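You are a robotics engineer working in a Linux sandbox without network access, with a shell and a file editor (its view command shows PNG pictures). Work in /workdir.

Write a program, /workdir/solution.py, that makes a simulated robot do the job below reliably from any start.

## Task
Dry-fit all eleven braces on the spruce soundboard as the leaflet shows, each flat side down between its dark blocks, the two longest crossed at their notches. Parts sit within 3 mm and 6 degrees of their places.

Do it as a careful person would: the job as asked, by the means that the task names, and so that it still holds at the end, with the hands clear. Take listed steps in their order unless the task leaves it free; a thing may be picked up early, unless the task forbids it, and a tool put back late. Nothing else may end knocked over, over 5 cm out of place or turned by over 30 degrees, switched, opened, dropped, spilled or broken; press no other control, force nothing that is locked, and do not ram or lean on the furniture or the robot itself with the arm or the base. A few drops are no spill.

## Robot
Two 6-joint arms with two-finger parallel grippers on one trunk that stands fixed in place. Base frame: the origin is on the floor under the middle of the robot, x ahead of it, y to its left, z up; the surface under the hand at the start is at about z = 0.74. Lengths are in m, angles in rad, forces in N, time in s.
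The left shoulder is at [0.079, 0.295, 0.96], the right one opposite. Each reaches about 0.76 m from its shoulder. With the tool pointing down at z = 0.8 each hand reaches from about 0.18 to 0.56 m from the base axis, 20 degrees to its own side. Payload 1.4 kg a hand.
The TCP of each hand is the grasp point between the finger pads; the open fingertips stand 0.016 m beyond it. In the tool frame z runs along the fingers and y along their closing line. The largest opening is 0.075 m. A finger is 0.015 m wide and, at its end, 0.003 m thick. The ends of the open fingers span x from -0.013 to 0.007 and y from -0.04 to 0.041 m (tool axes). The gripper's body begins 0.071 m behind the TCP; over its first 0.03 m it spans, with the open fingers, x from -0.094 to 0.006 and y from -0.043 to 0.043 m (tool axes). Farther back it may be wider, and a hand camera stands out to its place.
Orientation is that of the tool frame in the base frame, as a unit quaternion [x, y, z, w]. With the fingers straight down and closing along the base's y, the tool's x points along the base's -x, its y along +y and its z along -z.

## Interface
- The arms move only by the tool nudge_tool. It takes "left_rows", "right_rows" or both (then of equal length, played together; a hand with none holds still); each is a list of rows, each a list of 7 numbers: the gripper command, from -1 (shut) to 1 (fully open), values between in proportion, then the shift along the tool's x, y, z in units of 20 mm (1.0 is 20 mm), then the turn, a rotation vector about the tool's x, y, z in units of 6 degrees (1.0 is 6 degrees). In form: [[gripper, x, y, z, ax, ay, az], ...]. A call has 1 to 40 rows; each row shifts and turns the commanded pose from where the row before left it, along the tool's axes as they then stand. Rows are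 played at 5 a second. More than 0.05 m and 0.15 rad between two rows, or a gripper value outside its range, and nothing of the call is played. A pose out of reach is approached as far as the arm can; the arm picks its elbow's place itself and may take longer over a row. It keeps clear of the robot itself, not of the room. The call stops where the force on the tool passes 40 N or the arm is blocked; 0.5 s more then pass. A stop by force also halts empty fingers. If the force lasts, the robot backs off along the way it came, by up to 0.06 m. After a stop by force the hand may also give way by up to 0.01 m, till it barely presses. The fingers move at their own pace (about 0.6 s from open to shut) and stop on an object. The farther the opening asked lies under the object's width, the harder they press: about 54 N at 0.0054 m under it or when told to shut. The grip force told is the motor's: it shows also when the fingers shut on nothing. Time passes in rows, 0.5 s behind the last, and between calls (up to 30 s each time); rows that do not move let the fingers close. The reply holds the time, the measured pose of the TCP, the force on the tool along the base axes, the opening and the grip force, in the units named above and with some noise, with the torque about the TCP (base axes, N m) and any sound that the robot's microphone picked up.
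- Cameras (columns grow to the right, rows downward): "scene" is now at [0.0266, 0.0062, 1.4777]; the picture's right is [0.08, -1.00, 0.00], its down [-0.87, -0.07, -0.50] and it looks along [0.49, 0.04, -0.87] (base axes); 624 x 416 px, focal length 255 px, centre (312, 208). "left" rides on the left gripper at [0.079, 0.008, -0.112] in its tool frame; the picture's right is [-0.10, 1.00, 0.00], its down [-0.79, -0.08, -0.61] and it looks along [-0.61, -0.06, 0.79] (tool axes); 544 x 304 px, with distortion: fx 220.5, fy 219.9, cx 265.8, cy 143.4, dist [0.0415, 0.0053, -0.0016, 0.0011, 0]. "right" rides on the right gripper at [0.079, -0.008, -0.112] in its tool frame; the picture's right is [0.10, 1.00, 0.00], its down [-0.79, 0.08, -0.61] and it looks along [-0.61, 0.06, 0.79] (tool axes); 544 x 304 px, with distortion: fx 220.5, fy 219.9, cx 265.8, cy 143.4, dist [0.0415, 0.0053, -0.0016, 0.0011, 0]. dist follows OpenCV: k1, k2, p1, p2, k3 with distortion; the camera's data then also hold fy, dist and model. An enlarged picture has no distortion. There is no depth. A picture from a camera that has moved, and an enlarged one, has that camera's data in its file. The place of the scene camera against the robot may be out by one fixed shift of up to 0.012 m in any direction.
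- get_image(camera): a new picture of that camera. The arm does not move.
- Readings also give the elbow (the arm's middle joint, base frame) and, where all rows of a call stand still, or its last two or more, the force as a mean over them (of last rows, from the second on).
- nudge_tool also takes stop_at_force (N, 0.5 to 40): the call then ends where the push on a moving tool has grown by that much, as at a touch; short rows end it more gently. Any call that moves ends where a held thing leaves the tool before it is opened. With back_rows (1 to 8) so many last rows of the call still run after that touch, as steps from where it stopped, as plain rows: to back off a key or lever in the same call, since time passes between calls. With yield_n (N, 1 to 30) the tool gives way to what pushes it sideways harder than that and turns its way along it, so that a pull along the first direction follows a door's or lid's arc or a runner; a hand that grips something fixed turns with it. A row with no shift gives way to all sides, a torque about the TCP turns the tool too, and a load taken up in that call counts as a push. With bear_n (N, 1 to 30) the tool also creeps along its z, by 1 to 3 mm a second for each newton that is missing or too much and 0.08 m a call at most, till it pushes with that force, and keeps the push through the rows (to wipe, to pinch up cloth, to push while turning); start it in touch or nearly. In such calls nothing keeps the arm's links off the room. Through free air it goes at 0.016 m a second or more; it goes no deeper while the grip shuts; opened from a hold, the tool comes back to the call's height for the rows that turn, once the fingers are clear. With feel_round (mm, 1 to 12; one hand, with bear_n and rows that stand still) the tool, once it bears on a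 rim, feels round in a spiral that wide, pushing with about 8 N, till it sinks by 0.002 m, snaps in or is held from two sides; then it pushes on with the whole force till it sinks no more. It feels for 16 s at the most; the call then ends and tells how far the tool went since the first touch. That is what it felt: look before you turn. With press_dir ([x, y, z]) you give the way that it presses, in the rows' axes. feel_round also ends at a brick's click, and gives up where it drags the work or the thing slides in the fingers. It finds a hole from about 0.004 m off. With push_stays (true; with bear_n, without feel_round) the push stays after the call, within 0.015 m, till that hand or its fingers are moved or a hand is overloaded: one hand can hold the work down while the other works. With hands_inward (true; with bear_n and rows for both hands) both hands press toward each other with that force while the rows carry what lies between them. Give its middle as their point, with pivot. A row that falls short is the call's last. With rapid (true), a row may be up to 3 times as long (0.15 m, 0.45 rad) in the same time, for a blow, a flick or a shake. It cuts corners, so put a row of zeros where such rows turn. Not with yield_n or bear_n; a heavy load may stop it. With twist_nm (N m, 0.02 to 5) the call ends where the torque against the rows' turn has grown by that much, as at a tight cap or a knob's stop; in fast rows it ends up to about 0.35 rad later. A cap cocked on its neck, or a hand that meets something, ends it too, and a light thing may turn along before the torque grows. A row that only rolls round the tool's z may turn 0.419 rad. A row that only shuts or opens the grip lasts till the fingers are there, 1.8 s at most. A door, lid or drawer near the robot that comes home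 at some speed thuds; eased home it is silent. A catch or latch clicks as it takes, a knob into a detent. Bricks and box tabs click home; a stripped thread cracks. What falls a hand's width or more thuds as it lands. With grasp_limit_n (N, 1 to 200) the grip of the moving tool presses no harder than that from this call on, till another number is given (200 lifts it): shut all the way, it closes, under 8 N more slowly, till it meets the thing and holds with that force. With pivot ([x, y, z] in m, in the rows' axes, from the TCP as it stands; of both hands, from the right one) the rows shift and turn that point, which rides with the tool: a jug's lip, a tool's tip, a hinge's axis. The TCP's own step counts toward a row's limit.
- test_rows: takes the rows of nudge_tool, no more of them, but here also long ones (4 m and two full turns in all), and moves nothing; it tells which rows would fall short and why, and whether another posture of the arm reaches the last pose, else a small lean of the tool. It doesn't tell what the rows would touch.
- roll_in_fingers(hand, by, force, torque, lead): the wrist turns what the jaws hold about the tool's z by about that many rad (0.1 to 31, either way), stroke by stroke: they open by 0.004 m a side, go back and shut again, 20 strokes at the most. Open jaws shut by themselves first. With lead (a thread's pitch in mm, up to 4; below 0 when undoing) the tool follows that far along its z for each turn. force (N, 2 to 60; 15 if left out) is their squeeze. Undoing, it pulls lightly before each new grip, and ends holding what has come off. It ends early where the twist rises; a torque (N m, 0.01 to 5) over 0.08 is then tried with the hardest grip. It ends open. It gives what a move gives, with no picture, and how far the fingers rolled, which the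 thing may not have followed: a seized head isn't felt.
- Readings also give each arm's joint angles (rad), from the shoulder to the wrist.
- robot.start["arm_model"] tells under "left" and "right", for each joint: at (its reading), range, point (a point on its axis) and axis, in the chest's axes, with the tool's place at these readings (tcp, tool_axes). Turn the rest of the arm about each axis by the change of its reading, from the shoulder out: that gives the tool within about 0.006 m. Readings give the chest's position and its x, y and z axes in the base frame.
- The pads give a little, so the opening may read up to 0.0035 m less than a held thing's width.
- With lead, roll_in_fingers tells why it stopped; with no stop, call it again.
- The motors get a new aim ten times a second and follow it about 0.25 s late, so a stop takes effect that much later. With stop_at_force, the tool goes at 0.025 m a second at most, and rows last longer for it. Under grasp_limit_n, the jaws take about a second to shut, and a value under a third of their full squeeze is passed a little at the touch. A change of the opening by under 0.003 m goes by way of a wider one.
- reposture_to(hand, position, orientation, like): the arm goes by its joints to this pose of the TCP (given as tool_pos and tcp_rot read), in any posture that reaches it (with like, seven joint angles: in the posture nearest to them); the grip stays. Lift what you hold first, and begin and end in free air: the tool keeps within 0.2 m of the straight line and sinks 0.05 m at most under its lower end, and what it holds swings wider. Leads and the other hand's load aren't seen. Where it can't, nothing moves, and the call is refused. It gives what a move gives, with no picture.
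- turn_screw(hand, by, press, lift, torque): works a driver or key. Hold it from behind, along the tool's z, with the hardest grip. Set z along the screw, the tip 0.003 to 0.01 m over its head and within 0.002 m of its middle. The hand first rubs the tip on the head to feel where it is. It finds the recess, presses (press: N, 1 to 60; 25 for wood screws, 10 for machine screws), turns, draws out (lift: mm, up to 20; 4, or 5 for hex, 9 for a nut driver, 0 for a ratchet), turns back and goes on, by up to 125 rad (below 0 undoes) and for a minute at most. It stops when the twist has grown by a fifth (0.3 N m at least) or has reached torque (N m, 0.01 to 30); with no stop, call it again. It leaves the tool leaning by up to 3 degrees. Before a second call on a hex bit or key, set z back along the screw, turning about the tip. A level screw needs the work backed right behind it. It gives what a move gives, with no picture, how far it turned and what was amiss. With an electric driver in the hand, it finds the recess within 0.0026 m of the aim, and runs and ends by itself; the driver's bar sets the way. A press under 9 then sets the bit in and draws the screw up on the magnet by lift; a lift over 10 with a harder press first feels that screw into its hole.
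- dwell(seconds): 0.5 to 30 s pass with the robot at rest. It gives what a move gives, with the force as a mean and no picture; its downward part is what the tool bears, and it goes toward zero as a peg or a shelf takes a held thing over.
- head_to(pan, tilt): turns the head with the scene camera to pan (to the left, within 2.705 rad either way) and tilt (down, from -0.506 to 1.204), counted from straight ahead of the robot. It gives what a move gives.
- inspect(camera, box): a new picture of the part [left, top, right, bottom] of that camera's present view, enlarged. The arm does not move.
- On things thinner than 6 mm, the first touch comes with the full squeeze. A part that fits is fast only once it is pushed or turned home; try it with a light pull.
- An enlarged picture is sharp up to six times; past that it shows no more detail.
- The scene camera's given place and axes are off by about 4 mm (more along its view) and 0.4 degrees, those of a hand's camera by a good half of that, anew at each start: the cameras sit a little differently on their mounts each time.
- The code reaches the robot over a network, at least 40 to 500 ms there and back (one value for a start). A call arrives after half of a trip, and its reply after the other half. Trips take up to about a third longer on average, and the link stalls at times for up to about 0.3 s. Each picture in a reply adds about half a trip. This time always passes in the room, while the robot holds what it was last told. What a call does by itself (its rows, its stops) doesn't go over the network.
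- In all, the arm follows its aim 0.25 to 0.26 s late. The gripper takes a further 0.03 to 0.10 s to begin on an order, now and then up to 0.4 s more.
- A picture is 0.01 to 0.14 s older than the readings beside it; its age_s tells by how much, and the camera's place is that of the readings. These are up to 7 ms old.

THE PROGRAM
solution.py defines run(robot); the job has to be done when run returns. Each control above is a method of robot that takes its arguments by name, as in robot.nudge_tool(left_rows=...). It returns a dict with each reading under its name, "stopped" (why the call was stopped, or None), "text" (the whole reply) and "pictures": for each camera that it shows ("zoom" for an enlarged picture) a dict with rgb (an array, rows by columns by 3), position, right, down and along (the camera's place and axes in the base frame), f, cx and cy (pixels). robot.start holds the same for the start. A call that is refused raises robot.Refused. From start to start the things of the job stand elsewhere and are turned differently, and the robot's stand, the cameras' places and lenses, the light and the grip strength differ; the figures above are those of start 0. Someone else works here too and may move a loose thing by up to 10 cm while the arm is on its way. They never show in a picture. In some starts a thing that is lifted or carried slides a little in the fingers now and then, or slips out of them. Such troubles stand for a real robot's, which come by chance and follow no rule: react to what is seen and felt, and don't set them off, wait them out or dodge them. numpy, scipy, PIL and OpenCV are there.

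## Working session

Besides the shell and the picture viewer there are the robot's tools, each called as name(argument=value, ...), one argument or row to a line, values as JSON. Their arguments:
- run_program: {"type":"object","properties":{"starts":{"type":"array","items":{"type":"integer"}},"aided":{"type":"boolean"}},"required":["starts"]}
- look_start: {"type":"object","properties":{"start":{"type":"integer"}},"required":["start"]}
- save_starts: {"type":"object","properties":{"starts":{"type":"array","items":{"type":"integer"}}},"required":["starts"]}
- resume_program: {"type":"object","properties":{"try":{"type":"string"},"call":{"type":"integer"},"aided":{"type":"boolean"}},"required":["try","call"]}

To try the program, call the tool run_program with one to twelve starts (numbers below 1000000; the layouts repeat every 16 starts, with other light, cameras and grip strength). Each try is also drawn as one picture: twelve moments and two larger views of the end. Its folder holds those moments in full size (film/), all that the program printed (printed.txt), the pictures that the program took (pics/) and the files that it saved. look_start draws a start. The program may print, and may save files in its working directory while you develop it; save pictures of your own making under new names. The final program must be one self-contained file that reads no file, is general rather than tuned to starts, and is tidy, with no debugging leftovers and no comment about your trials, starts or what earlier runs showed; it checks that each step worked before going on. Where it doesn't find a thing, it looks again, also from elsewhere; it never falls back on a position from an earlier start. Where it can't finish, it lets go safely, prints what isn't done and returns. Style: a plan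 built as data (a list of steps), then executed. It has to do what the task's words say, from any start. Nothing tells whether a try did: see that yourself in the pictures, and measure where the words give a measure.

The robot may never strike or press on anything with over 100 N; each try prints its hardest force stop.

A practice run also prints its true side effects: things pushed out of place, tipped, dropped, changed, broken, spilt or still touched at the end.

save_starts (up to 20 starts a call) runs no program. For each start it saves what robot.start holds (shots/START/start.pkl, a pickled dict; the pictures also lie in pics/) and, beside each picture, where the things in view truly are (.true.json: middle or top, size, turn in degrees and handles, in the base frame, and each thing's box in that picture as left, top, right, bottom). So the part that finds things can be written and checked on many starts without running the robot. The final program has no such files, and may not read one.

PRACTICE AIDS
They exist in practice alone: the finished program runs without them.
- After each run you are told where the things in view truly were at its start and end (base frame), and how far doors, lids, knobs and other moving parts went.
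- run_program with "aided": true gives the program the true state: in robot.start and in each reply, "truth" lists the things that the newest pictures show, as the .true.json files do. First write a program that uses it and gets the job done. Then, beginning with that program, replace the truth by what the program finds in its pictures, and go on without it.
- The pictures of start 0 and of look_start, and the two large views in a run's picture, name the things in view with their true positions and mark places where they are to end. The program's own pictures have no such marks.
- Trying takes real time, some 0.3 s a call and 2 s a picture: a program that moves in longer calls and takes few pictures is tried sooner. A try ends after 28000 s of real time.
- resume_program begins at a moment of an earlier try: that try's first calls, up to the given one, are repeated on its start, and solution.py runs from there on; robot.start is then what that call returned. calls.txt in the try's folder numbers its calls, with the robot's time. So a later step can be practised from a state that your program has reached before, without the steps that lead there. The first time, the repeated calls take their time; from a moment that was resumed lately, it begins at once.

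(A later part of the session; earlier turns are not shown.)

View /workdir/dev/a.png

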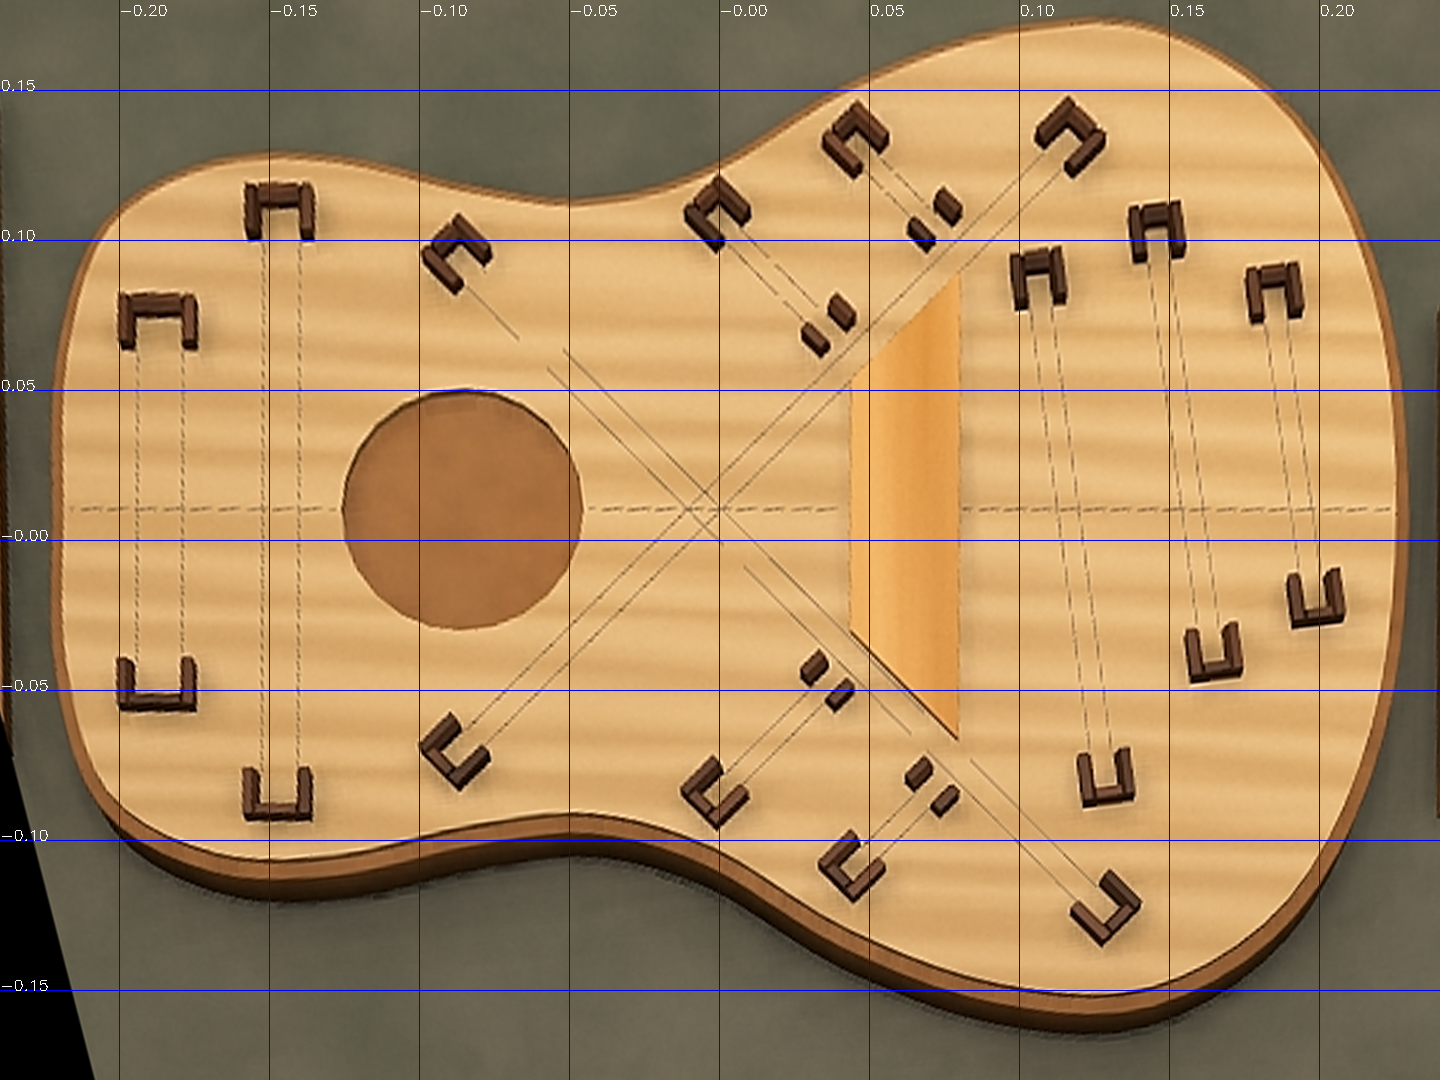

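```bash
cd /workdir && mkdir -p src && cat > src/a_kin.py <<'E'
import math

import cv2
import numpy as np
from scipy import ndimage
from scipy.spatial.transform import Rotation

# ---------------------------------------------------------------- poses

EX, EY, EZ = np.eye(3)
DEG = math.pi / 180
HANDS = ("left", "right")
SIDE = {"left": 1.0, "right": -1.0}
OTHER = {"left": "right", "right": "left"}


def rot(vector):
    """Rotation matrix of a rotation vector."""
    return cv2.Rodrigues(np.asarray(vector, float))[0]


def rotvec(matrix):
    return Rotation.from_matrix(matrix).as_rotvec()


def pose(rotation=None, position=(0, 0, 0)):
    T = np.eye(4)
    if rotation is not None:
        T[:3, :3] = rotation
    T[:3, 3] = position
    return T


def inv(T):
    return pose(T[:3, :3].T, -T[:3, :3].T @ T[:3, 3])


def apply(T, points):
    return np.asarray(points) @ T[:3, :3].T + T[:3, 3]


def step(x):
    """Pose of six numbers: a shift and a rotation vector."""
    return pose(rot(x[3:6]), x[:3])


def offset(A, B):
    """The six numbers that lead from A to B, in A's axes."""
    D = inv(A) @ B
    return np.r_[D[:3, 3], rotvec(D[:3, :3])]


def shifted(T, by):
    return pose(T[:3, :3], T[:3, 3] + by)


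def between(A, B, part):
    turn = rot(part * rotvec(A[:3, :3].T @ B[:3, :3]))
    return pose(A[:3, :3] @ turn, A[:3, 3] + part * (B[:3, 3] - A[:3, 3]))


def orthonormal(matrix):
    u, _, vt = np.linalg.svd(matrix)
    return u @ vt


def unit(v):
    return v / np.maximum(np.linalg.norm(v, axis=-1, keepdims=True), 1e-12)


def wrap(angle):
    return (angle + math.pi) % (2 * math.pi) - math.pi


def yaw_of(T):
    return math.atan2(T[1, 0], T[0, 0])


def tool_turn(heading, pitch=0.0, roll=0.0):
    """Fingers down, the camera looking toward heading; pitch swings the tips that way."""
    return rot(heading * EZ) @ rot(roll * EX) @ rot(-pitch * EY) @ np.diag([-1.0, 1.0, -1.0])


# ---------------------------------------------------------------- kinematics

SHOULDER_AT = np.array([0.06, 0.30, 0.96])
SHOULDER_OUT, UPPER_ARM, FOREARM, WRIST_DROP = 0.02, 0.264, (0.245, 0.06), 0.074
WRIST_IN_TOOL = np.array([-0.044, 0.0, -0.1663])
JOINT_LOW = np.array([-2.58, -1.535, 0.035, -1.535, -1.535, -2.059])
JOINT_HIGH = np.array([2.58, 2.059, 3.054, 1.535, 1.535, 2.059])
FULL_STRETCH = UPPER_ARM + math.hypot(*FOREARM)


def arm_frames(hand, q):
    """Tool pose, and a point on and the direction of each joint's axis."""
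    R, p = np.eye(3), SHOULDER_AT * [1, SIDE[hand], 1]
    links = ((EZ, (SHOULDER_OUT, 0, 0)), (EY, (0, 0, UPPER_ARM)), (EY, (FOREARM[0], 0, FOREARM[1])),
             (EY, (0, 0, -WRIST_DROP)), (EX, (0, 0, 0)), (EZ, WRIST_IN_TOOL))
    points, axes = [], []
    for (axis, link), angle in zip(links, q - np.array([0, 0, 1, 1, 0, 0]) * math.pi / 2):
        points.append(p)
        axes.append(R @ axis)
        R = R @ rot(axis * angle)
        p = p + R @ link
    return pose(R * [-1, 1, -1], p), np.array(points), np.array(axes)


def forward(hand, q):
    return arm_frames(hand, q)[0]


def inverse(hand, T):
    """Elbow-up joint angles for tool poses (..., 4, 4), and the stretch that the arm has left."""
    R = T[..., :3, :3]
    w = T[..., :3, 3] + R @ WRIST_IN_TOOL - SHOULDER_AT * [1, SIDE[hand], 1]
    swing = np.arctan2(w[..., 1], w[..., 0])
    out = np.stack([np.cos(swing), np.sin(swing), 0 * swing], -1)
    across = np.stack([-np.sin(swing), np.cos(swing), 0 * swing], -1)
    x, y, z = R[..., 0], R[..., 1], R[..., 2]
    lean = np.arcsin(np.clip((z * across).sum(-1), -1, 1))
    nod = np.arctan2(-(z * out).sum(-1), -z[..., 2])
    spin = np.arctan2(-(x * across).sum(-1), (y * across).sum(-1))
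    r = np.hypot(w[..., 0], w[..., 1]) - SHOULDER_OUT + WRIST_DROP * np.sin(nod)
    h = w[..., 2] + WRIST_DROP * np.cos(nod)
    d, fore = np.hypot(r, h), math.hypot(*FOREARM)
    bend = np.arccos(np.clip((d * d - UPPER_ARM ** 2 - fore ** 2) / (2 * UPPER_ARM * fore), -1, 1))
    lift = np.arctan2(r, h) - np.arctan2(fore * np.sin(bend), UPPER_ARM + fore * np.cos(bend))
    elbow = bend + math.atan2(FOREARM[1], FOREARM[0])
    return np.stack([swing, lift, elbow, nod - lift - elbow + math.pi, lean, spin], -1), FULL_STRETCH - d


def joint_room(q):
    return np.minimum(q - JOINT_LOW, JOINT_HIGH - q).min(-1)


def joints_as_read(hand, q):
    s = SIDE[hand]
    return [-s * q[0], q[1], 0.0, q[2], q[3], math.pi / 2 + s * q[4], s * q[5]]

E
cat > dev/exp_base.py <<'E'

import pickle,time
class A:
    def __init__(s,robot,h):
        s.r=robot;s.h=h;s.last=robot.start;s.cmd=s.read();s.g=1.
        s.sync(s.cmd)
    def read(s):
        return pose(Rotation.from_quat(s.last[s.h+'_tcp_rot']).as_matrix(),s.last[s.h+'_tool_pos'])
    def sync(s,T):
        s.last=s.r.reposture_to(hand=s.h,position=T[:3,3].tolist(),orientation=Rotation.from_matrix(T[:3,:3]).as_quat().tolist(),like=[float(x) for x in joints_as_read(s.h,inverse(s.h,T)[0])]);s.cmd=T
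    def play(s,Ts,**kw):
        for i in range(0,len(Ts),40):
            rows=[]
            for T in Ts[i:i+40]:
                d=offset(s.cmd,T);rows.append([s.g]+(d[:3]/.02).tolist()+(d[3:]/6/DEG).tolist());s.cmd=T
            s.last=s.r.nudge_tool(**{s.h+'_rows':rows},**kw)
            if s.last['stopped']: print('STOP',s.last['stopped']);return
    def line(s,T,v=.03,**kw):
        d=offset(s.cmd,T);n=int(max(np.linalg.norm(d[:3])/v,np.linalg.norm(d[3:])/.13))+1
        s.play([between(s.cmd,T,(i+1)/n) for i in range(n)],**kw)
    def pic(s,box=None):
        if box is None: return s.r.get_image(camera=s.h)['pictures'][s.h]
        return s.r.inspect(camera=s.h,box=box)['pictures']['zoom']
def szoom(robot,c,P,z=6):
    d=np.array(P)-c['position'];u=c['cx']+c['f']*(d@c['right'])/(d@c['along']);v=c['cy']+c['f']*(d@c['down'])/(d@c['along'])
    u=np.clip(u,312/z,624-312/z);v=np.clip(v,208/z,416-208/z)
    return robot.inspect(camera='scene',box=[float(x) for x in(u-312/z,v-208/z,u+312/z,v+208/z)])['pictures']['zoom']
def strip(r): return {k:v for k,v in r.items() if k not in('pictures','text')}
E
cat > dev/exp1.py <<'E'
def run(robot):
    rng=np.random.default_rng(int(robot.start['pictures']['scene']['f']*10))
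    arms={h:A(robot,h) for h in HANDS}
    park=lambda h:pose(tool_turn(SIDE[h]*1.0),[.2,SIDE[h]*.56,.95])
    for h in HANDS: arms[h].line(park(h))
    r=robot.get_image(camera='scene');c=r['pictures']['scene']
    tr={t['name']:t for t in r['truth']}
    g=tr['grey brace board']['centre'];b=tr['black brace board']['centre']
    B=np.array([round((b[0]+g[0])/2/.05)*.05+.005,round((b[1]+g[1])/2/.05)*.05,.76])
    out=dict(B=B,scene=[szoom(robot,c,B+[x,y,0]) for x in(-.08,.08) for y in(-.14,0,.14)],wide=c,obs=[],truth=r['truth'],pos=[])
    for h in HANDS:
        a=arms[h];n=0
        while n<45:
            p=B+[rng.uniform(-.12,.1),rng.uniform(-.2,.2),rng.uniform(.07,.13)]
            T=pose(tool_turn(rng.uniform(-2.5,2.5),rng.uniform(-.15,.65),rng.normal()*.1),p)
            q,st=inverse(h,T)
            if st<.008 or joint_room(q)<.05: continue
            q0=inverse(h,a.cmd)[0];m=int(np.abs(q-q0).sum()/.1)+2
            Ts=[forward(h,q0+(q-q0)*(i+1)/m) for i in range(m)]
            if min(t[2,3] for t in Ts)<.82: continue
            a.play(Ts);n+=1
            out['obs'].append((h,a.cmd,strip(a.last),a.pic()))
            if n%9==0:
                for j in range(6):
                    dq=rng.choice([-1,1],6)*.015
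                    a.play([forward(h,q+dq),forward(h,q+dq),forward(h,q+dq/2),T])
                    out['obs'].append((h,a.cmd,strip(a.last),a.pic()))
        a.line(shifted(a.cmd,[0,0,.05]));a.sync(park(h))
    pickle.dump(out,open('cal.pkl','wb'))
E
cat src/a_kin.py dev/exp_base.py dev/exp1.py > solution.py
python3 - <<'E'
import sys,pickle;sys.path.insert(0,'src')
from a_kin import *
d=pickle.load(open('shots/0/start.pkl','rb'))
for h in HANDS:
    T=pose(Rotation.from_quat(d[h+'_tcp_rot']).as_matrix(),d[h+'_tool_pos']);q,s=inverse(h,T);print(np.round(joints_as_read(h,q),3),d[h+'_joint angles'],s,abs(forward(h,q)-T).max())
    q=np.array([.3,.5,1,.7,.6,-1.5]);print(inverse(h,forward(h,q)))
E
```

```text
[0.249 0.188 0.    1.69  1.253 1.559 0.247] [0.25, 0.187, 0.0, 1.691, 1.253, 1.56, 0.248] 0.12968184469835176 2.220446049250313e-16
(array([ 0.3,  0.5,  1. ,  0.7,  0.6, -1.5]), np.float64(0.03678996033021659))
[0.78  0.314 0.    1.527 1.287 1.582 0.776] [0.78, 0.314, 0.0, 1.527, 1.286, 1.583, 0.777] 0.1031405591127093 1.1102230246251565e-16
(array([ 0.3,  0.5,  1. ,  0.7,  0.6, -1.5]), np.float64(0.03678996033021659))
```

run_program(
  starts=[0,4,6,12],
  aided=true,
)

```text
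start 0: the program ran to its end; ended at 802 s after 334 calls; force stops 0; side effects: none; picture: runs/005_start0/film.png
truly, at the start (base frame, m): long cross brace middle [0.404, 0.364, 0.758], turned -5.0 degrees; thick shoulder bar middle [0.46, 0.407, 0.758], turned -5.0 degrees; short finger brace middle [0.294, 0.422, 0.756], turned -5.0 degrees; short tone bar middle [0.357, 0.528, 0.752], turned 84.0 degrees; long finger brace middle [0.403, 0.461, 0.756], turned -5.0 degrees; long finger brace middle [0.301, 0.47, 0.756], turned -5.0 degrees; short cross brace middle [0.387, -0.232, 0.758], turned -163.0 degrees; long tone bar middle [0.425, -0.423, 0.747], turned 152.0 degrees; short finger brace middle [0.295, -0.287, 0.756], turned 0.0 degrees; medium tone bar middle [0.59, -0.282, 0.753], turned 120.0 degrees; flat neck graft middle [0.312, -0.335, 0.754], turned 0.0 degrees; spruce soundboard middle [0.405, 0.05, 0.752], turned -90.0 degrees; grey brace board middle [0.408, 0.412, 0.747], turned -95.0 degrees; black brace board middle [0.4, -0.287, 0.747], turned -90.0 degrees; bracing leaflet middle [0.697, 0.024, 0.873], turned -91.0 degrees
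truly, at the end (base frame, m): long cross brace middle [0.404, 0.364, 0.758], turned -5.0 degrees; thick shoulder bar middle [0.46, 0.407, 0.758], turned -5.0 degrees; short finger brace middle [0.294, 0.422, 0.756], turned -5.0 degrees; short tone bar middle [0.357, 0.528, 0.752], turned 84.0 degrees; long finger brace middle [0.403, 0.461, 0.756], turned -5.0 degrees; long finger brace middle [0.301, 0.47, 0.756], turned -5.0 degrees; short cross brace middle [0.387, -0.232, 0.758], turned -163.0 degrees; long tone bar middle [0.425, -0.423, 0.747], turned 152.0 degrees; short finger brace middle [0.295, -0.287, 0.756], turned 0.0 degrees; medium tone bar middle [0.59, -0.282, 0.753], turned 120.0 degrees; flat neck graft middle [0.312, -0.335, 0.754], turned 0.0 degrees; grey brace board middle [0.408, 0.412, 0.747], turned -95.0 degrees; black brace board middle [0.4, -0.287, 0.747], turned -90.0 degrees; blue patch lead middle [0.538, -0.7, 0.743]

start 4: the program ran to its end; ended at 768 s after 332 calls; force stops 0; side effects: none; picture: runs/005_start4/film.png
truly, at the start (base frame, m): long cross brace middle [0.44, 0.281, 0.758], turned -4.0 degrees; thick shoulder bar middle [0.495, 0.325, 0.758], turned -4.0 degrees; short finger brace middle [0.342, 0.321, 0.756], turned 163.0 degrees; short tone bar middle [0.281, 0.428, 0.746], turned 68.0 degrees; long finger brace middle [0.437, 0.378, 0.756], turned -4.0 degrees; long finger brace middle [0.34, 0.399, 0.756], turned 97.0 degrees; short cross brace middle [0.45, -0.289, 0.758], turned 0.0 degrees; long tone bar middle [0.512, -0.337, 0.757], turned 0.0 degrees; short finger brace middle [0.383, -0.327, 0.756], turned -150.0 degrees; medium tone bar middle [0.585, -0.432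, 0.755], turned -73.0 degrees; flat neck graft middle [0.354, -0.446, 0.744], turned -177.0 degrees; spruce soundboard middle [0.455, 0.0, 0.752], turned -90.0 degrees; grey brace board middle [0.443, 0.329, 0.747], turned -94.0 degrees; black brace board middle [0.45, -0.337, 0.747], turned -90.0 degrees
truly, at the end (base frame, m): long cross brace middle [0.44, 0.281, 0.758], turned -4.0 degrees; thick shoulder bar middle [0.495, 0.325, 0.758], turned -4.0 degrees; short finger brace middle [0.342, 0.321, 0.756], turned 163.0 degrees; short tone bar middle [0.281, 0.428, 0.746], turned 68.0 degrees; long finger brace middle [0.437, 0.378, 0.756], turned -4.0 degrees; long finger brace middle [0.34, 0.399, 0.756], turned 97.0 degrees; short cross brace middle [0.45, -0.289, 0.758], turned 0.0 degrees; long tone bar middle [0.512, -0.337, 0.757], turned 0.0 degrees; short finger brace middle [0.383, -0.327, 0.756], turned -150.0 degrees; medium tone bar middle [0.585, -0.432, 0.755], turned -73.0 degrees; flat neck graft middle [0.354, -0.446, 0.744], turned -177.0 degrees; grey brace board middle [0.443, 0.329, 0.747], turned -94.0 degrees; black brace board middle [0.45, -0.337, 0.747], turned -90.0 degrees

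start 6: the program crashed; ended at 9 s after 5 calls; force stops 0; side effects: none; picture: runs/005_start6/film.png
truly, at the start (base frame, m): long cross brace middle [0.452, 0.378, 0.758], turned 0.0 degrees; thick shoulder bar middle [0.487, 0.575, 0.748], turned 3.0 degrees; short finger brace middle [0.338, 0.426, 0.756], turned 0.0 degrees; short tone bar middle [0.55, 0.491, 0.756], turned 112.0 degrees; long finger brace middle [0.434, 0.455, 0.756], turned -175.0 degrees; long finger brace middle [0.341, 0.474, 0.756], turned 0.0 degrees; short cross brace middle [0.473, -0.177, 0.758], turned 4.0 degrees; long tone bar middle [0.538, -0.221, 0.757], turned 4.0 degrees; short finger brace middle [0.371, -0.232, 0.756], turned 4.0 degrees; medium tone bar middle [0.347, -0.327, 0.754], turned -131.0 degrees; flat neck graft middle [0.454, -0.349, 0.75], turned 96.0 degrees; black brace board middle [0.476, -0.225, 0.747], turned -86.0 degrees; spruce soundboard middle [0.455, 0.1, 0.752], turned -90.0 degrees; grey brace board middle [0.453, 0.426, 0.747], turned -90.0 degrees
truly, at the end (base frame, m): long cross brace middle [0.452, 0.378, 0.758], turned 0.0 degrees; thick shoulder bar middle [0.487, 0.575, 0.748], turned 3.0 degrees; short finger brace middle [0.338, 0.426, 0.756], turned 0.0 degrees; short tone bar middle [0.55, 0.491, 0.756], turned 112.0 degrees; long finger brace middle [0.434, 0.455, 0.756], turned -175.0 degrees; long finger brace middle [0.341, 0.474, 0.756], turned 0.0 degrees; short cross brace middle [0.473, -0.177, 0.758], turned 4.0 degrees; long tone bar middle [0.538, -0.221, 0.757], turned 4.0 degrees; short finger brace middle [0.371, -0.232, 0.756], turned 4.0 degrees; medium tone bar middle [0.347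, -0.327, 0.754], turned -131.0 degrees; flat neck graft middle [0.454, -0.349, 0.75], turned 96.0 degrees; grey brace board middle [0.453, 0.426, 0.747], turned -90.0 degrees; blue patch lead middle [0.588, -0.65, 0.743]
Traceback (most recent call last):
  File "solution.py", line 175, in run
    g=tr['grey brace board']['centre'];b=tr['black brace board']['centre']
                                         ~~^^^^^^^^^^^^^^^^^^^^^
KeyError: 'black brace board'

start 12: the program ran to its end; ended at 766 s after 331 calls; force stops 0; side effects: none; picture: runs/005_start12/film.png
truly, at the start (base frame, m): long cross brace middle [0.486, 0.238, 0.758], turned 0.0 degrees; thick shoulder bar middle [0.378, 0.201, 0.746], turned 0.0 degrees; short finger brace middle [0.371, 0.285, 0.756], turned 0.0 degrees; short tone bar middle [0.39, 0.395, 0.746], turned -18.0 degrees; long finger brace middle [0.476, 0.334, 0.756], turned 0.0 degrees; long finger brace middle [0.374, 0.333, 0.756], turned 0.0 degrees; short cross brace middle [0.531, -0.358, 0.758], turned -5.0 degrees; long tone bar middle [0.588, -0.412, 0.757], turned -5.0 degrees; short finger brace middle [0.422, -0.396, 0.756], turned -5.0 degrees; medium tone bar middle [0.367, -0.487, 0.743], turned 135.0 degrees; flat neck graft middle [0.399, -0.305, 0.744], turned -179.0 degrees; spruce soundboard middle [0.505, -0.05, 0.752], turned -90.0 degrees; grey brace board middle [0.486, 0.286, 0.747], turned -90.0 degrees; black brace board middle [0.526, -0.406, 0.747], turned -95.0 degrees
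truly, at the end (base frame, m): long cross brace middle [0.486, 0.238, 0.758], turned 0.0 degrees; thick shoulder bar middle [0.378, 0.201, 0.746], turned 0.0 degrees; short finger brace middle [0.371, 0.285, 0.756], turned 0.0 degrees; short tone bar middle [0.39, 0.395, 0.746], turned -18.0 degrees; long finger brace middle [0.476, 0.334, 0.756], turned 0.0 degrees; long finger brace middle [0.374, 0.333, 0.756], turned 0.0 degrees; short cross brace middle [0.531, -0.358, 0.758], turned -5.0 degrees; long tone bar middle [0.588, -0.412, 0.757], turned -5.0 degrees; short finger brace middle [0.422, -0.396, 0.756], turned -5.0 degrees; medium tone bar middle [0.367, -0.487, 0.743], turned 135.0 degrees; flat neck graft middle [0.399, -0.305, 0.744], turned -179.0 degrees; black brace board middle [0.526, -0.406, 0.747], turned -95.0 degrees; grey brace board middle [0.486, 0.286, 0.747], turned -90.0 degrees
```

```bash
cd /workdir && du -sh runs/005* && df -h . | tail -1 && python3 - <<'E'
import sys,pickle;sys.path.insert(0,'src')
from a_kin import *
np.set_printoptions(precision=1,suppress=True,linewidth=150)
ims=[]
for s in(0,4,12):
    D=pickle.load(open(f'runs/005_start{s}/cal.pkl','rb'))
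    E=[];P=[]
    for h,cmd,r,p in D['obs']:
        T=pose(Rotation.from_quat(r[h+'_tcp_rot']).as_matrix(),r[h+'_tool_pos'])
        E.append(1000*(inverse(h,T)[0]-inverse(h,cmd)[0]));P.append(1000*(T-cmd)[:3,3])
    E=np.array(E);P=np.array(P);print(D['B'],'mrad',E.mean(0),E.std(0),'mm',P.mean(0),P.std(0))
    if s==0: print(np.c_[E,P][5:30])
    ims.append(cv2.resize(D['wide']['rgb'],(544,304)))
ims+=[D['obs'][i][3]['rgb'] for i in(0,3,20,50,80,100,110,120,140)]
cv2.imwrite('dev/a.png',np.vstack([np.hstack(ims[i:i+3]) for i in range(0,12,3)])[...,::-1])
E
```

```text
117M	runs/005_start0
122M	runs/005_start12
123M	runs/005_start4
5.6M	runs/005_start6
/dev/vda        252G  1.8G   80G   3% /
[0.4 0.1 0.8] mrad [ 1.  -5.5  9.4 -3.   1.   0.2] [ 5.3 14.1 16.3 12.1  8.8  7.7] mm [-0.7  1.1  0. ] [2.5 2.5 4. ]
[[ 10.5   3.9  -3.2  11.7   4.1   4.7   0.5   4.   -1.3]
 [ -1.5 -14.7  11.7 -10.1 -13.1 -12.5  -0.7  -2.    2.3]
 [  5.7  11.6  -5.3  15.3  12.8   4.9  -1.5   4.9  -2.1]
 [ -2.8 -19.8  13.3 -11.4  13.8   8.8   0.4   1.1   4. ]
 [ -0.   -1.7   7.9 -14.9  -2.7   4.2   1.1  -0.7  -1.3]
 [  8.9  -0.   13.3  -6.7   5.5   3.8  -1.    5.   -3.4]
 [ -2.4  -2.1  -2.4   3.5   6.5  -7.    0.2  -0.1   1.1]
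 [ 10.5  -0.9   8.6   9.3  -2.5   2.4  -3.2   4.8  -1.2]
 [  8.2  -0.9   1.4  -2.2   1.1  -2.8   1.5   3.3  -0.1]
 [  7.4  -1.7   5.9  -7.2   3.8   0.4   1.3   3.5  -1. ]
 [  7.5  11.3  -3.7  13.8 -12.8  -6.3  -2.    2.7  -3.1]
 [  3.6 -22.4  20.9 -15.7 -10.4  -7.6   0.2  -0.3   4.4]
 [  2.5   7.   -7.4  15.1   4.7   1.3  -1.2   1.5  -0.8]
 [  6.8 -25.7  23.2 -20.3 -13.2 -13.8   1.8   0.4   5.7]
 [  1.3   7.5  -1.7  13.4   2.2   2.2  -3.3   1.6  -2.8]
 [  7.6 -20.9  14.1 -12.  -11.2 -11.6   2.1   0.8   6.1]
 [  0.2  13.2  -0.9   9.2   5.6   3.6  -2.7   1.6  -5.6]
 [  8.8 -22.1  17.  -14.6 -14.1  -8.8   1.2   1.3   4.6]
 [  0.3   8.5  -5.8  13.8   9.9 -12.9  -2.3   2.1  -1.2]
 [ -0.9  -6.5   9.9  -0.8  10.9  -8.2  -3.    1.9  -1.2]
 [ -0.8  -6.   -4.2  -2.5  -5.6   0.2   2.6  -1.2   2.6]
 [  9.1   6.1  -4.4  -2.4  -7.9  -9.4   1.8   1.2  -0.1]
 [  5.4   7.   11.8  -7.5   1.2  -7.6  -3.1   1.9  -4.2]
 [  9.7   4.7   1.1  -9.9   3.4   2.4   2.3   2.9  -1.6]
 [  4.8   2.7   0.5   2.2   2.5 -13.9  -1.1   2.   -0.9]]
[0.5 0.  0.8] mrad [ 1.7  4.1  0.1 -1.1 -0.1 -2.4] [ 4.8 12.7 10.1  9.1  7.2  7.1] mm [-0.4  0.7 -1.6] [2.  2.2 4. ]
[ 0.5 -0.1  0.8] mrad [ 1.1 -2.4  5.3  0.5  0.9  0.8] [ 5.6 14.  12.6 10.6  8.5  7.1] mm [-0.4  1.  -0.3] [2.2 2.9 4.8]
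```

View /workdir/dev/a.png

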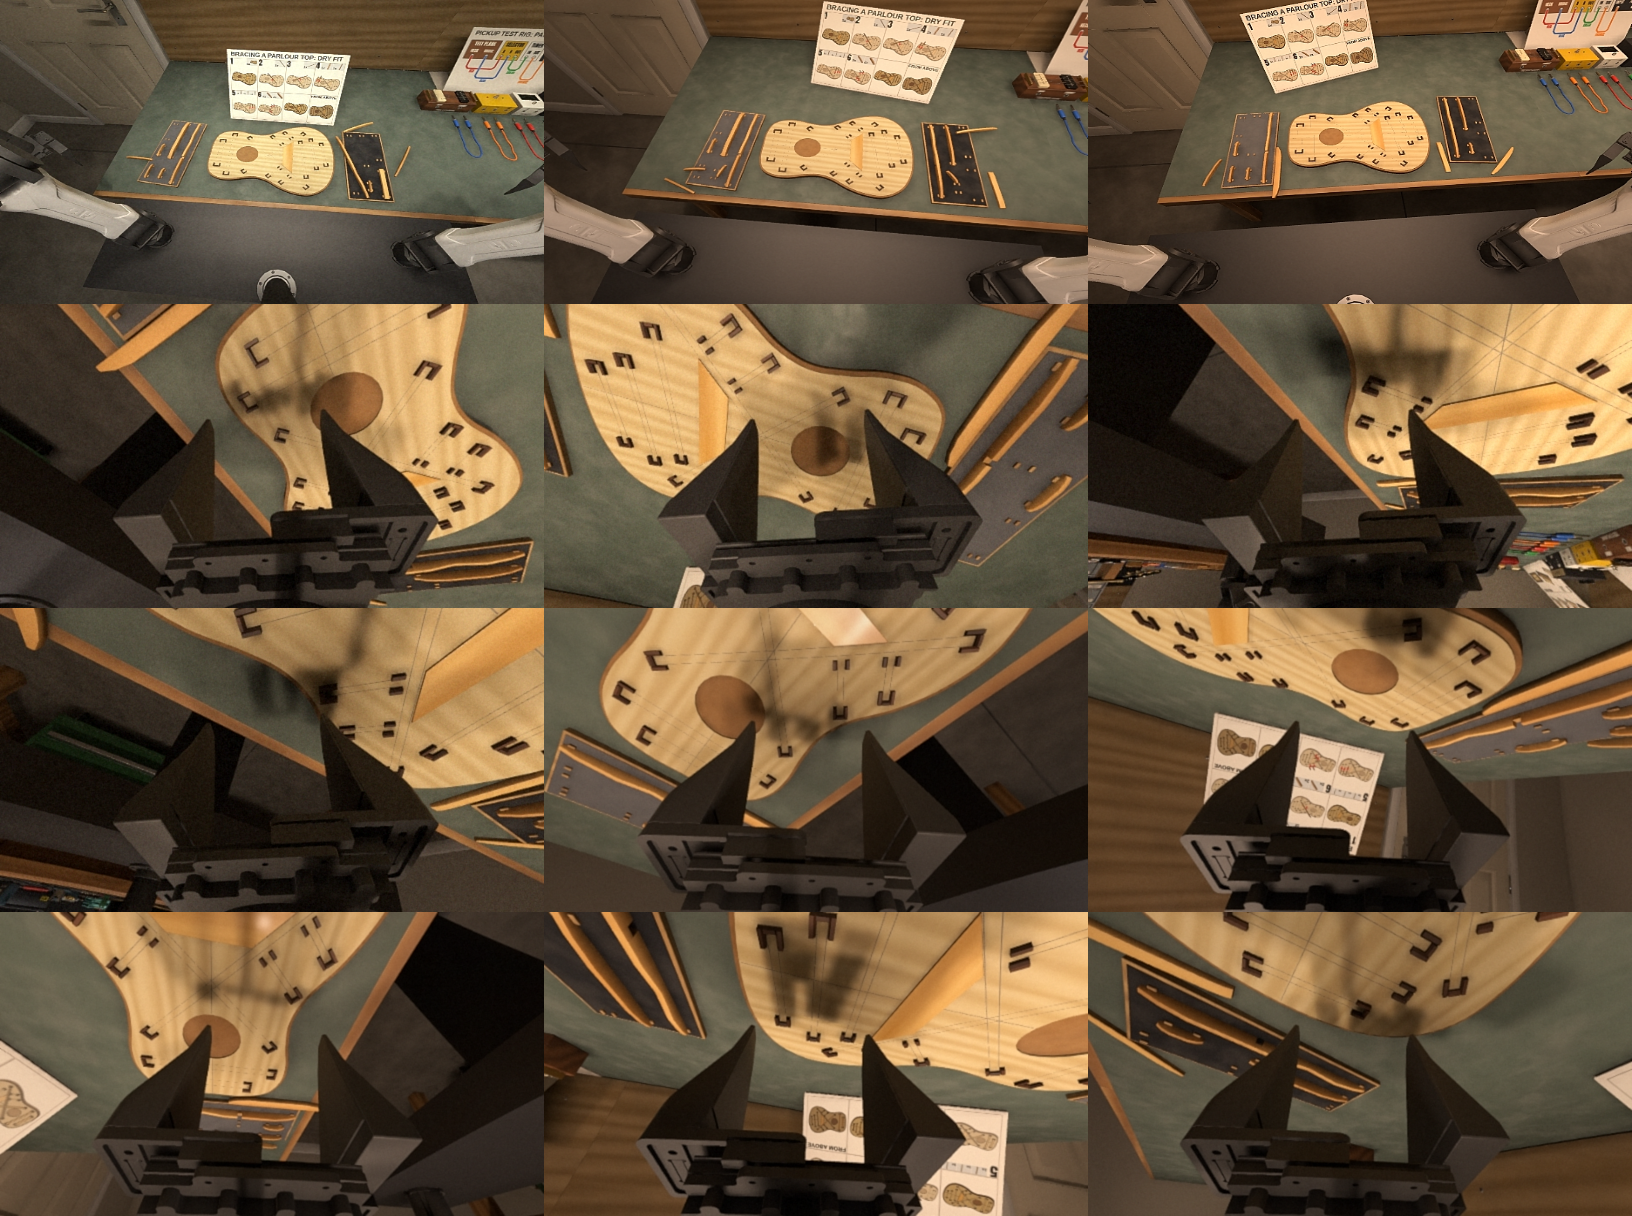

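```bash
cd /workdir && cat > dev/exp2.py <<'E'
def run(robot):
    rng=np.random.default_rng(1)
    arms={h:A(robot,h) for h in HANDS}
    park=lambda h:pose(tool_turn(SIDE[h]*1.0),[.2,SIDE[h]*.56,.95])
    for h in HANDS: arms[h].line(park(h))
    out=[]
    for h,T0 in (('left',pose(tool_turn(0,.1),[.45,.15,.84])),('right',pose(tool_turn(.6,.5),[.6,-.1,.84]))):
        a=arms[h];a.sync(T0);q0=inverse(h,T0)[0]
        amp=np.array([.6,1.3,-1.3,1,.8,.8])
        for name,(per,n,A0,A1) in dict(plain=(1,0,0,0),a=(1,12,.03,0),b=(1,24,.03,0),c=(1,24,.05,0),d=(2,24,.03,0),e=(1,39,.025,0),f=(2,39,.02,0),g=(1,24,.015,.01),h=(1,24,.02,.02),i=(1,24,.008,.008)).items():
            for k in range(12):
                q=q0+rng.uniform(-.012,.012,6)
                Ts=[forward(h,q+amp*(A0+(A1-A0)*i/n)*(-1)**(i//per)) for i in range(n)]+[forward(h,q)]
                a.play(Ts,rapid=name=='c')
                out.append((h,name,a.cmd,a.read(),a.last['time']))
        a.sync(park(h))
    pickle.dump(out,open('o.pkl','wb'))
E
cat src/a_kin.py dev/exp_base.py dev/exp2.py > solution.py
cat > dev/an2.py <<'E'
import sys,pickle,glob;sys.path.insert(0,'src')
from a_kin import *
np.set_printoptions(precision=1,suppress=True,linewidth=170,sign=' ')
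for f in sorted(glob.glob(f'runs/{sys.argv[1]}_*/o.pkl')):
  D=pickle.load(open(f,'rb'));print(f)
  for h in HANDS:
    for n in dict.fromkeys(d[1] for d in D):
        S=[d for d in D if d[0]==h and d[1]==n]
        E=np.array([1000*(inverse(h,d[3])[0]-inverse(h,d[2])[0]) for d in S]);P=np.array([1000*(d[3]-d[2])[:3,3] for d in S])
        print(h[0],n[:3],E.mean(0),E.std(0),'mm',P.mean(0),P.std(0),'%.1f'%np.mean(np.diff([d[4] for d in S])))
E
```

```text
(no output)
```

run_program(
  starts=[3,4],
  aided=true,
)

```text
start 3: the program ran to its end; ended at 1323 s after 248 calls; force stops 0; side effects: none; picture: runs/006_start3/film.png
truly, at the start (base frame, m): long cross brace middle [0.546, 0.32, 0.758], turned 1.0 degrees; thick shoulder bar middle [0.664, 0.508, 0.748], turned -168.0 degrees; short finger brace middle [0.453, 0.358, 0.756], turned -118.0 degrees; short tone bar middle [0.406, 0.569, 0.746], turned -135.0 degrees; long finger brace middle [0.534, 0.416, 0.756], turned 1.0 degrees; long finger brace middle [0.432, 0.414, 0.756], turned 1.0 degrees; short cross brace middle [0.55, -0.239, 0.758], turned 0.0 degrees; long tone bar middle [0.55, -0.192, 0.747], turned 0.0 degrees; short finger brace middle [0.445, -0.287, 0.756], turned 0.0 degrees; medium tone bar middle [0.601, -0.432, 0.747], turned 42.0 degrees; flat neck graft middle [0.45, -0.428, 0.744], turned 80.0 degrees; grey brace board middle [0.545, 0.368, 0.747], turned -89.0 degrees; black brace board middle [0.55, -0.287, 0.747], turned -90.0 degrees
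truly, at the end (base frame, m): long cross brace middle [0.546, 0.32, 0.758], turned 1.0 degrees; thick shoulder bar middle [0.664, 0.508, 0.748], turned -168.0 degrees; short finger brace middle [0.453, 0.358, 0.756], turned -118.0 degrees; short tone bar middle [0.406, 0.569, 0.746], turned -135.0 degrees; long finger brace middle [0.534, 0.416, 0.756], turned 1.0 degrees; long finger brace middle [0.432, 0.414, 0.756], turned 1.0 degrees; short cross brace middle [0.55, -0.239, 0.758], turned 0.0 degrees; long tone bar middle [0.55, -0.192, 0.747], turned 0.0 degrees; short finger brace middle [0.445, -0.287, 0.756], turned 0.0 degrees; medium tone bar middle [0.601, -0.432, 0.747], turned 42.0 degrees; flat neck graft middle [0.45, -0.428, 0.744], turned 80.0 degrees

start 4: the program ran to its end; ended at 1349 s after 248 calls; force stops 0; side effects: none; picture: runs/006_start4/film.png
truly, at the start (base frame, m): long cross brace middle [0.44, 0.281, 0.758], turned -4.0 degrees; thick shoulder bar middle [0.495, 0.325, 0.758], turned -4.0 degrees; short finger brace middle [0.342, 0.321, 0.756], turned 163.0 degrees; short tone bar middle [0.281, 0.428, 0.746], turned 68.0 degrees; long finger brace middle [0.437, 0.378, 0.756], turned -4.0 degrees; long finger brace middle [0.34, 0.399, 0.756], turned 97.0 degrees; short cross brace middle [0.45, -0.289, 0.758], turned 0.0 degrees; long tone bar middle [0.512, -0.337, 0.757], turned 0.0 degrees; short finger brace middle [0.383, -0.327, 0.756], turned -150.0 degrees; medium tone bar middle [0.585, -0.432, 0.755], turned -73.0 degrees; flat neck graft middle [0.354, -0.446, 0.744], turned -177.0 degrees; spruce soundboard middle [0.455, 0.0, 0.752], turned -90.0 degrees; grey brace board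 middle [0.443, 0.329, 0.747], turned -94.0 degrees; black brace board middle [0.45, -0.337, 0.747], turned -90.0 degrees
truly, at the end (base frame, m): long cross brace middle [0.44, 0.281, 0.758], turned -4.0 degrees; thick shoulder bar middle [0.495, 0.325, 0.758], turned -4.0 degrees; short finger brace middle [0.342, 0.321, 0.756], turned 163.0 degrees; short tone bar middle [0.281, 0.428, 0.746], turned 68.0 degrees; long finger brace middle [0.437, 0.378, 0.756], turned -4.0 degrees; long finger brace middle [0.34, 0.399, 0.756], turned 97.0 degrees; short cross brace middle [0.45, -0.289, 0.758], turned 0.0 degrees; long tone bar middle [0.512, -0.337, 0.757], turned 0.0 degrees; short finger brace middle [0.383, -0.327, 0.756], turned -150.0 degrees; medium tone bar middle [0.585, -0.432, 0.755], turned -73.0 degrees; flat neck graft middle [0.354, -0.446, 0.744], turned -177.0 degrees; grey brace board middle [0.443, 0.329, 0.747], turned -94.0 degrees; black brace board middle [0.45, -0.337, 0.747], turned -90.0 degrees
```

```bash
cd /workdir && python3 dev/an2.py 006
```

```text
runs/006_start3/o.pkl
l pla [-0.1 -5.1  4.7 -3.3 -2.5 -0.6] [ 3.9  6.7  4.7  6.3  5.4  5.3] mm [-0.2 -0.4  0.9] [ 2.3  1.6  2.2] 0.8
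l a [-1.3  1.3  6.6 -3.6  0.2 -0.1] [ 1.2  3.   3.2  3.3  1.3  1.1] mm [-1.5 -0.  -2.1] [ 0.4  0.4  1. ] 3.2
l b [-0.9  0.1 10.9 -8.  -0.1  1.5] [ 1.2  2.2  3.3  2.3  1.5  1.8] mm [-1.6  0.1 -2.6] [ 0.6  0.4  0.8] 5.6
l c [ -0.7  -2.4  16.7 -11.3  -1.   -0.5] [ 1.   2.   4.2  3.7  0.9  1.8] mm [-2.3  0.4 -3. ] [ 0.9  0.4  1.2] 5.6
l d [ -2.   -0.3  15.8 -13.8   0.3   1.1] [ 0.7  2.8  3.3  2.7  1.4  1.3] mm [-1.8 -0.2 -3.6] [ 0.7  0.4  0.9] 5.6
l e [ -3.8   3.2  15.7 -16.6   1.2   0.6] [ 1.1  1.2  3.7  2.   1.5  1.8] mm [-1.8 -0.9 -5.1] [ 0.9  0.3  0.7] 8.6
l f [ -4.7   5.   14.3 -16.3   3.3   1.2] [ 1.1  1.5  2.5  1.6  1.5  1.7] mm [-1.7 -1.  -5.5] [ 0.7  0.5  0.7] 8.6
l g [ -4.4   3.6  16.9 -16.8   3.8  -0.1] [ 1.1  2.4  2.3  3.6  1.1  1.2] mm [-2.1 -0.5 -5.5] [ 0.5  0.5  0.9] 5.6
l h [ -5.5  -3.7  24.  -17.3   1.1  -2. ] [ 1.4  3.4  7.9  6.2  1.7  1.9] mm [-3.6 -0.8 -4.2] [ 0.8  0.5  1. ] 5.6
l i [ -1.8  -4.1  28.3 -20.4   5.2  -1.9] [ 2.2  4.9  6.4  5.3  1.9  2. ] mm [-3.4  1.4 -5. ] [ 1.1  0.9  2.5] 5.6
r pla [  1.8 -10.1   8.2  -2.5  -4.4  -1.9] [ 4.2  7.3  9.2  6.   3.4  6.8] mm [-0.4  0.3  3.1] [ 1.   2.9  3.5] 0.8
r a [ 0.2  5.7  2.  -0.2 -1.3 -0.8] [ 1.3  5.5  8.6  5.6  1.2  1.5] mm [-1.1 -0.4 -3.8] [ 1.   0.7  2.5] 3.2
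r b [ 1.8  2.7  4.1 -1.9 -1.4 -2.4] [ 1.1  5.5  8.5  4.9  1.   1. ] mm [-1.2  0.5 -2.7] [ 1.2  0.6  3.1] 5.6
r c [ 0.5  0.2  7.2 -3.5 -0.6 -1.5] [ 1.2  4.2  8.1  5.   2.2  1.4] mm [-1.1 -0.1 -2.2] [ 1.1  0.6  2.9] 5.6
r d [ 1.9  1.8  0.7  2.3  0.2 -0.8] [ 2.3  4.8  7.1  6.2  3.1  1. ] mm [-1.3  0.8 -1.4] [ 1.2  0.8  2.7] 5.6
r e [ 3.1  2.4  0.3 -0.2 -4.3  1.6] [ 1.1  3.5  6.3  3.1  1.5  1.7] mm [-0.6  0.9 -1.4] [ 1.   0.5  2.2] 8.6
r f [ 2.6  2.2  7.5 -6.  -4.3  6.7] [ 0.9  3.7  6.2  3.8  1.5  2.3] mm [-0.8  0.2 -3.3] [ 0.8  0.4  1.8] 8.6
r g [ 3.1  5.2  3.6 -3.  -5.7  9. ] [ 1.8  4.6  9.9  6.5  1.9  2.5] mm [-0.9  0.2 -3.9] [ 1.   1.   2.7] 5.6
r h [-1.4  2.5 12.2 -8.1 -5.6  9.3] [ 2.9  5.9  8.4  4.7  2.   2.5] mm [-0.6 -2.5 -4.8] [ 1.1  1.6  1.7] 5.6
r i [  1.1   1.2  17.5 -12.4  -3.5  11. ] [ 1.9  4.4  8.9  5.   2.3  1.1] mm [-1.3 -0.9 -5.5] [ 1.2  0.9  3.5] 5.6
runs/006_start4/o.pkl
l pla [ 0.5 -1.2  1.4 -1.1 -1.8 -1.1] [ 3.4  6.5  3.1  4.9  4.9  3. ] mm [-0.1 -0.   0.1] [ 1.4  1.5  2.6] 0.9
l a [-0.8  3.7  4.2 -2.3  0.8 -0.1] [ 1.5  1.9  4.3  3.6  1.7  1.7] mm [-1.2  0.2 -2.5] [ 0.9  0.6  0.9] 3.3
l b [-1.2 -0.2 10.3 -7.4 -0.5  1.2] [ 1.4  2.5  2.3  2.7  1.6  2.3] mm [-1.6 -0.1 -2.3] [ 0.7  0.5  0.9] 5.7
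l c [ -0.4  -0.4  13.7 -10.4  -1.1   0.7] [ 0.8  2.2  4.8  2.7  1.3  1.6] mm [-1.8  0.3 -3.1] [ 0.9  0.5  1. ] 5.7
l d [ -1.7   0.7  16.8 -13.7  -0.2   0.2] [ 0.9  2.5  2.8  2.1  1.3  1.4] mm [-2.2  0.  -4.2] [ 0.6  0.5  1. ] 5.7
l e [ -3.9   3.7  15.7 -17.1   1.9   0.7] [ 0.6  2.3  3.2  3.1  1.7  1.9] mm [-1.7 -0.8 -5.3] [ 0.5  0.4  0.7] 8.7
l f [ -5.1   4.1  14.8 -18.3   4.1   2. ] [ 0.9  1.1  2.2  2.1  1.3  1.2] mm [-1.3 -1.2 -5.3] [ 0.6  0.2  0.7] 8.7
l g [ -5.1   5.3  15.1 -16.9   5.4   0.3] [ 1.4  3.5  2.5  3.3  1.8  1.5] mm [-1.7 -0.7 -5.8] [ 0.8  0.6  1.5] 5.7
l h [ -5.5  -3.9  26.1 -19.    1.9  -2.9] [ 1.5  2.8  5.5  4.5  1.6  1.6] mm [-3.8 -0.6 -4.6] [ 0.8  0.6  1.2] 5.7
l i [ -1.3  -5.4  29.2 -21.4   2.5  -3.7] [ 1.8  5.8  5.6  6.4  2.4  3.1] mm [-3.3  1.2 -4.7] [ 0.8  0.8  3. ] 5.7
r pla [ 1.4 -4.1 -6.4  2.9 -2.8 -3.6] [ 3.7  6.9  8.   5.5  4.3  5. ] mm [ 1.1  0.9  4.1] [ 1.1  2.5  2.9] 0.9
r a [ 0.5  3.1  3.3 -1.2 -1.3 -0.2] [ 1.1  3.4  6.9  3.6  1.3  1.3] mm [-0.9 -0.2 -2.7] [ 0.8  0.7  1.7] 3.3
r b [ 1.6  1.2  4.6 -1.8 -1.6 -2.5] [ 0.8  2.3  6.4  5.5  1.9  1.4] mm [-1.1  0.4 -2. ] [ 0.6  0.4  1.5] 5.7
r c [ 1.2  0.1  8.8 -4.1 -0.8 -2.7] [ 0.9  4.4  9.   5.5  1.6  1.3] mm [-1.5  0.2 -2.7] [ 0.9  0.5  1.2] 5.7
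r d [ 1.5  1.5  0.3  1.5 -0.3 -0.3] [ 1.9  2.9  5.3  3.9  3.1  1.6] mm [-0.8  0.6 -1. ] [ 0.6  0.7  1.7] 5.7
r e [ 3.2  5.1  0.3  0.8 -4.8  0.4] [ 0.8  2.5  6.8  4.3  1.8  1.1] mm [-1.2  0.7 -3. ] [ 0.9  0.4  1.7] 8.7
r f [ 3.5  1.5  7.  -5.4 -5.5  7.6] [ 1.   3.3  4.9  3.9  1.7  2. ] mm [-0.8  0.5 -2.7] [ 0.6  0.3  1.8] 8.7
r g [ 4.7  6.8  3.  -3.  -6.4  9.5] [ 1.1  2.1  7.2  5.8  1.2  2. ] mm [-1.1  0.9 -4.6] [ 1.1  0.6  2. ] 5.7
r h [-0.   6.4  6.8 -7.5 -6.7  9. ] [  2.    6.2  10.4   6.    1.6   2.6] mm [-0.1 -1.6 -5.3] [ 0.8  1.3  1.6] 5.7
r i [  1.6  -0.1  13.2 -10.   -3.4  10.7] [ 1.8  3.8  9.   5.7  1.4  1.6] mm [-0.8 -0.4 -3.5] [ 1.3  0.8  3.1] 5.7
```

```bash
cd /workdir && python3 - <<'E'
s=open('dev/exp_base.py').read()
s=s.replace("d=offset(s.cmd,T);rows.append([s.g]+(d[:3]/.02).tolist()+(d[3:]/6/DEG).tolist());s.cmd=T","U=np.array([.02]*3+[6*DEG]*3);d=np.round(offset(s.cmd,T)/U,s.dec);rows.append([s.g]+d.tolist());s.cmd=s.cmd@step(d*U)").replace("s.g=1.","s.g=1.;s.dec=2")
open('dev/exp_base.py','w').write(s)
E
cat > dev/exp3.py <<'E'
def run(robot):
    rng=np.random.default_rng(1)
    arms={h:A(robot,h) for h in HANDS}
    park=lambda h:pose(tool_turn(SIDE[h]*1.0),[.2,SIDE[h]*.56,.95])
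    for h in HANDS: arms[h].line(park(h))
    out=[];hy=[]
    for h,T0 in (('left',pose(tool_turn(0,.1),[.45,.05,.82])),('right',pose(tool_turn(.6,.3),[.55,-.08,.82]))):
        a=arms[h];a.sync(shifted(T0,[0,0,.03]));a.line(T0);q0=inverse(h,T0)[0]
        amp=np.array([.6,1.3,-1.3,1,.8,.8])
        for dec in (2,3):
          a.dec=dec
          for name,(per,n,A0,A1) in dict(a=(1,39,.03,0),b=(1,39,.03,0),c=(1,39,.03,0)).items():
            for k in range(8):
                q=q0+rng.uniform(-.012,.012,6)*(name!='c')
                Ts=[forward(h,q+amp*(A0+(A1-A0)*i/n)*(-1)**(i//per)) for i in range(n)]+[forward(h,q)]
                a.play(Ts)
                out.append((h,name+str(dec),a.cmd,a.read(),a.last['time']))
        a.dec=2;a.sync(T0)
        for x in np.r_[0:30:2,30:-30:-2,-30:30:2,30:0:-2]*1e-3:
            a.play([forward(h,q0+amp*x)]);hy.append((h,a.cmd,strip(a.last),a.pic()))
        a.line(shifted(T0,[0,0,.05]));a.sync(park(h))
    pickle.dump(out,open('o.pkl','wb'));pickle.dump(dict(obs=hy),open('hy.pkl','wb'))
    L,R=arms['left'],arms['right'];Z=[]
    # block close-ups
    def zoom(a,P,z):
        c=a.pic();d=np.array(P)-c['position'];u=c['cx']+c['f']*(d@c['right'])/(d@c['along']);v=c['cy']+c['f']*(d@c['down'])/(d@c['along'])
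        u=np.clip(u,272/z,544-272/z);v=np.clip(v,152/z,304-152/z)
        Z.append((c,a.pic([float(x) for x in(u-272/z,v-152/z,u+272/z,v+152/z)]),strip(a.last)))
    L.sync(pose(tool_turn(0,.5),[.36,.15,.85]));L.line(pose(tool_turn(0,.6),[.36,.15,.79]));zoom(L,[.36,.15,.762],4)
    L.line(pose(tool_turn(0,.3),[.53,.15,.82]));L.line(pose(tool_turn(0,.6),[.53,.15,.79]));zoom(L,[.55,.15,.762],4)
    L.line(pose(tool_turn(0,0),[.42,.15,.82]));L.line(pose(tool_turn(0,-.3),[.40,.15,.795]));zoom(L,[.36,.15,.762],4)
    L.line(pose(tool_turn(0,0),[.42,.15,.9]))
    c=robot.get_image(camera='scene')['pictures']['scene']
    G=[]
    for g,Rm in ((1,tool_turn(0,0,-1.2)),(-1,tool_turn(0,0,-1.2)),(-1,tool_turn(-1.57,1.2)),(1,tool_turn(-1.57,1.2))):
        L.g=g;L.line(pose(Rm,[.3,0,1.0]));G.append((strip(L.last),szoom(robot,c,[.3,.06,1.03],3),szoom(robot,c,[.3,.02,1.0],6),L.pic()))
    pickle.dump((Z,G),open('z.pkl','wb'))
E
cat src/a_kin.py dev/exp_base.py dev/exp3.py > solution.py
```

```text
(no output)
```

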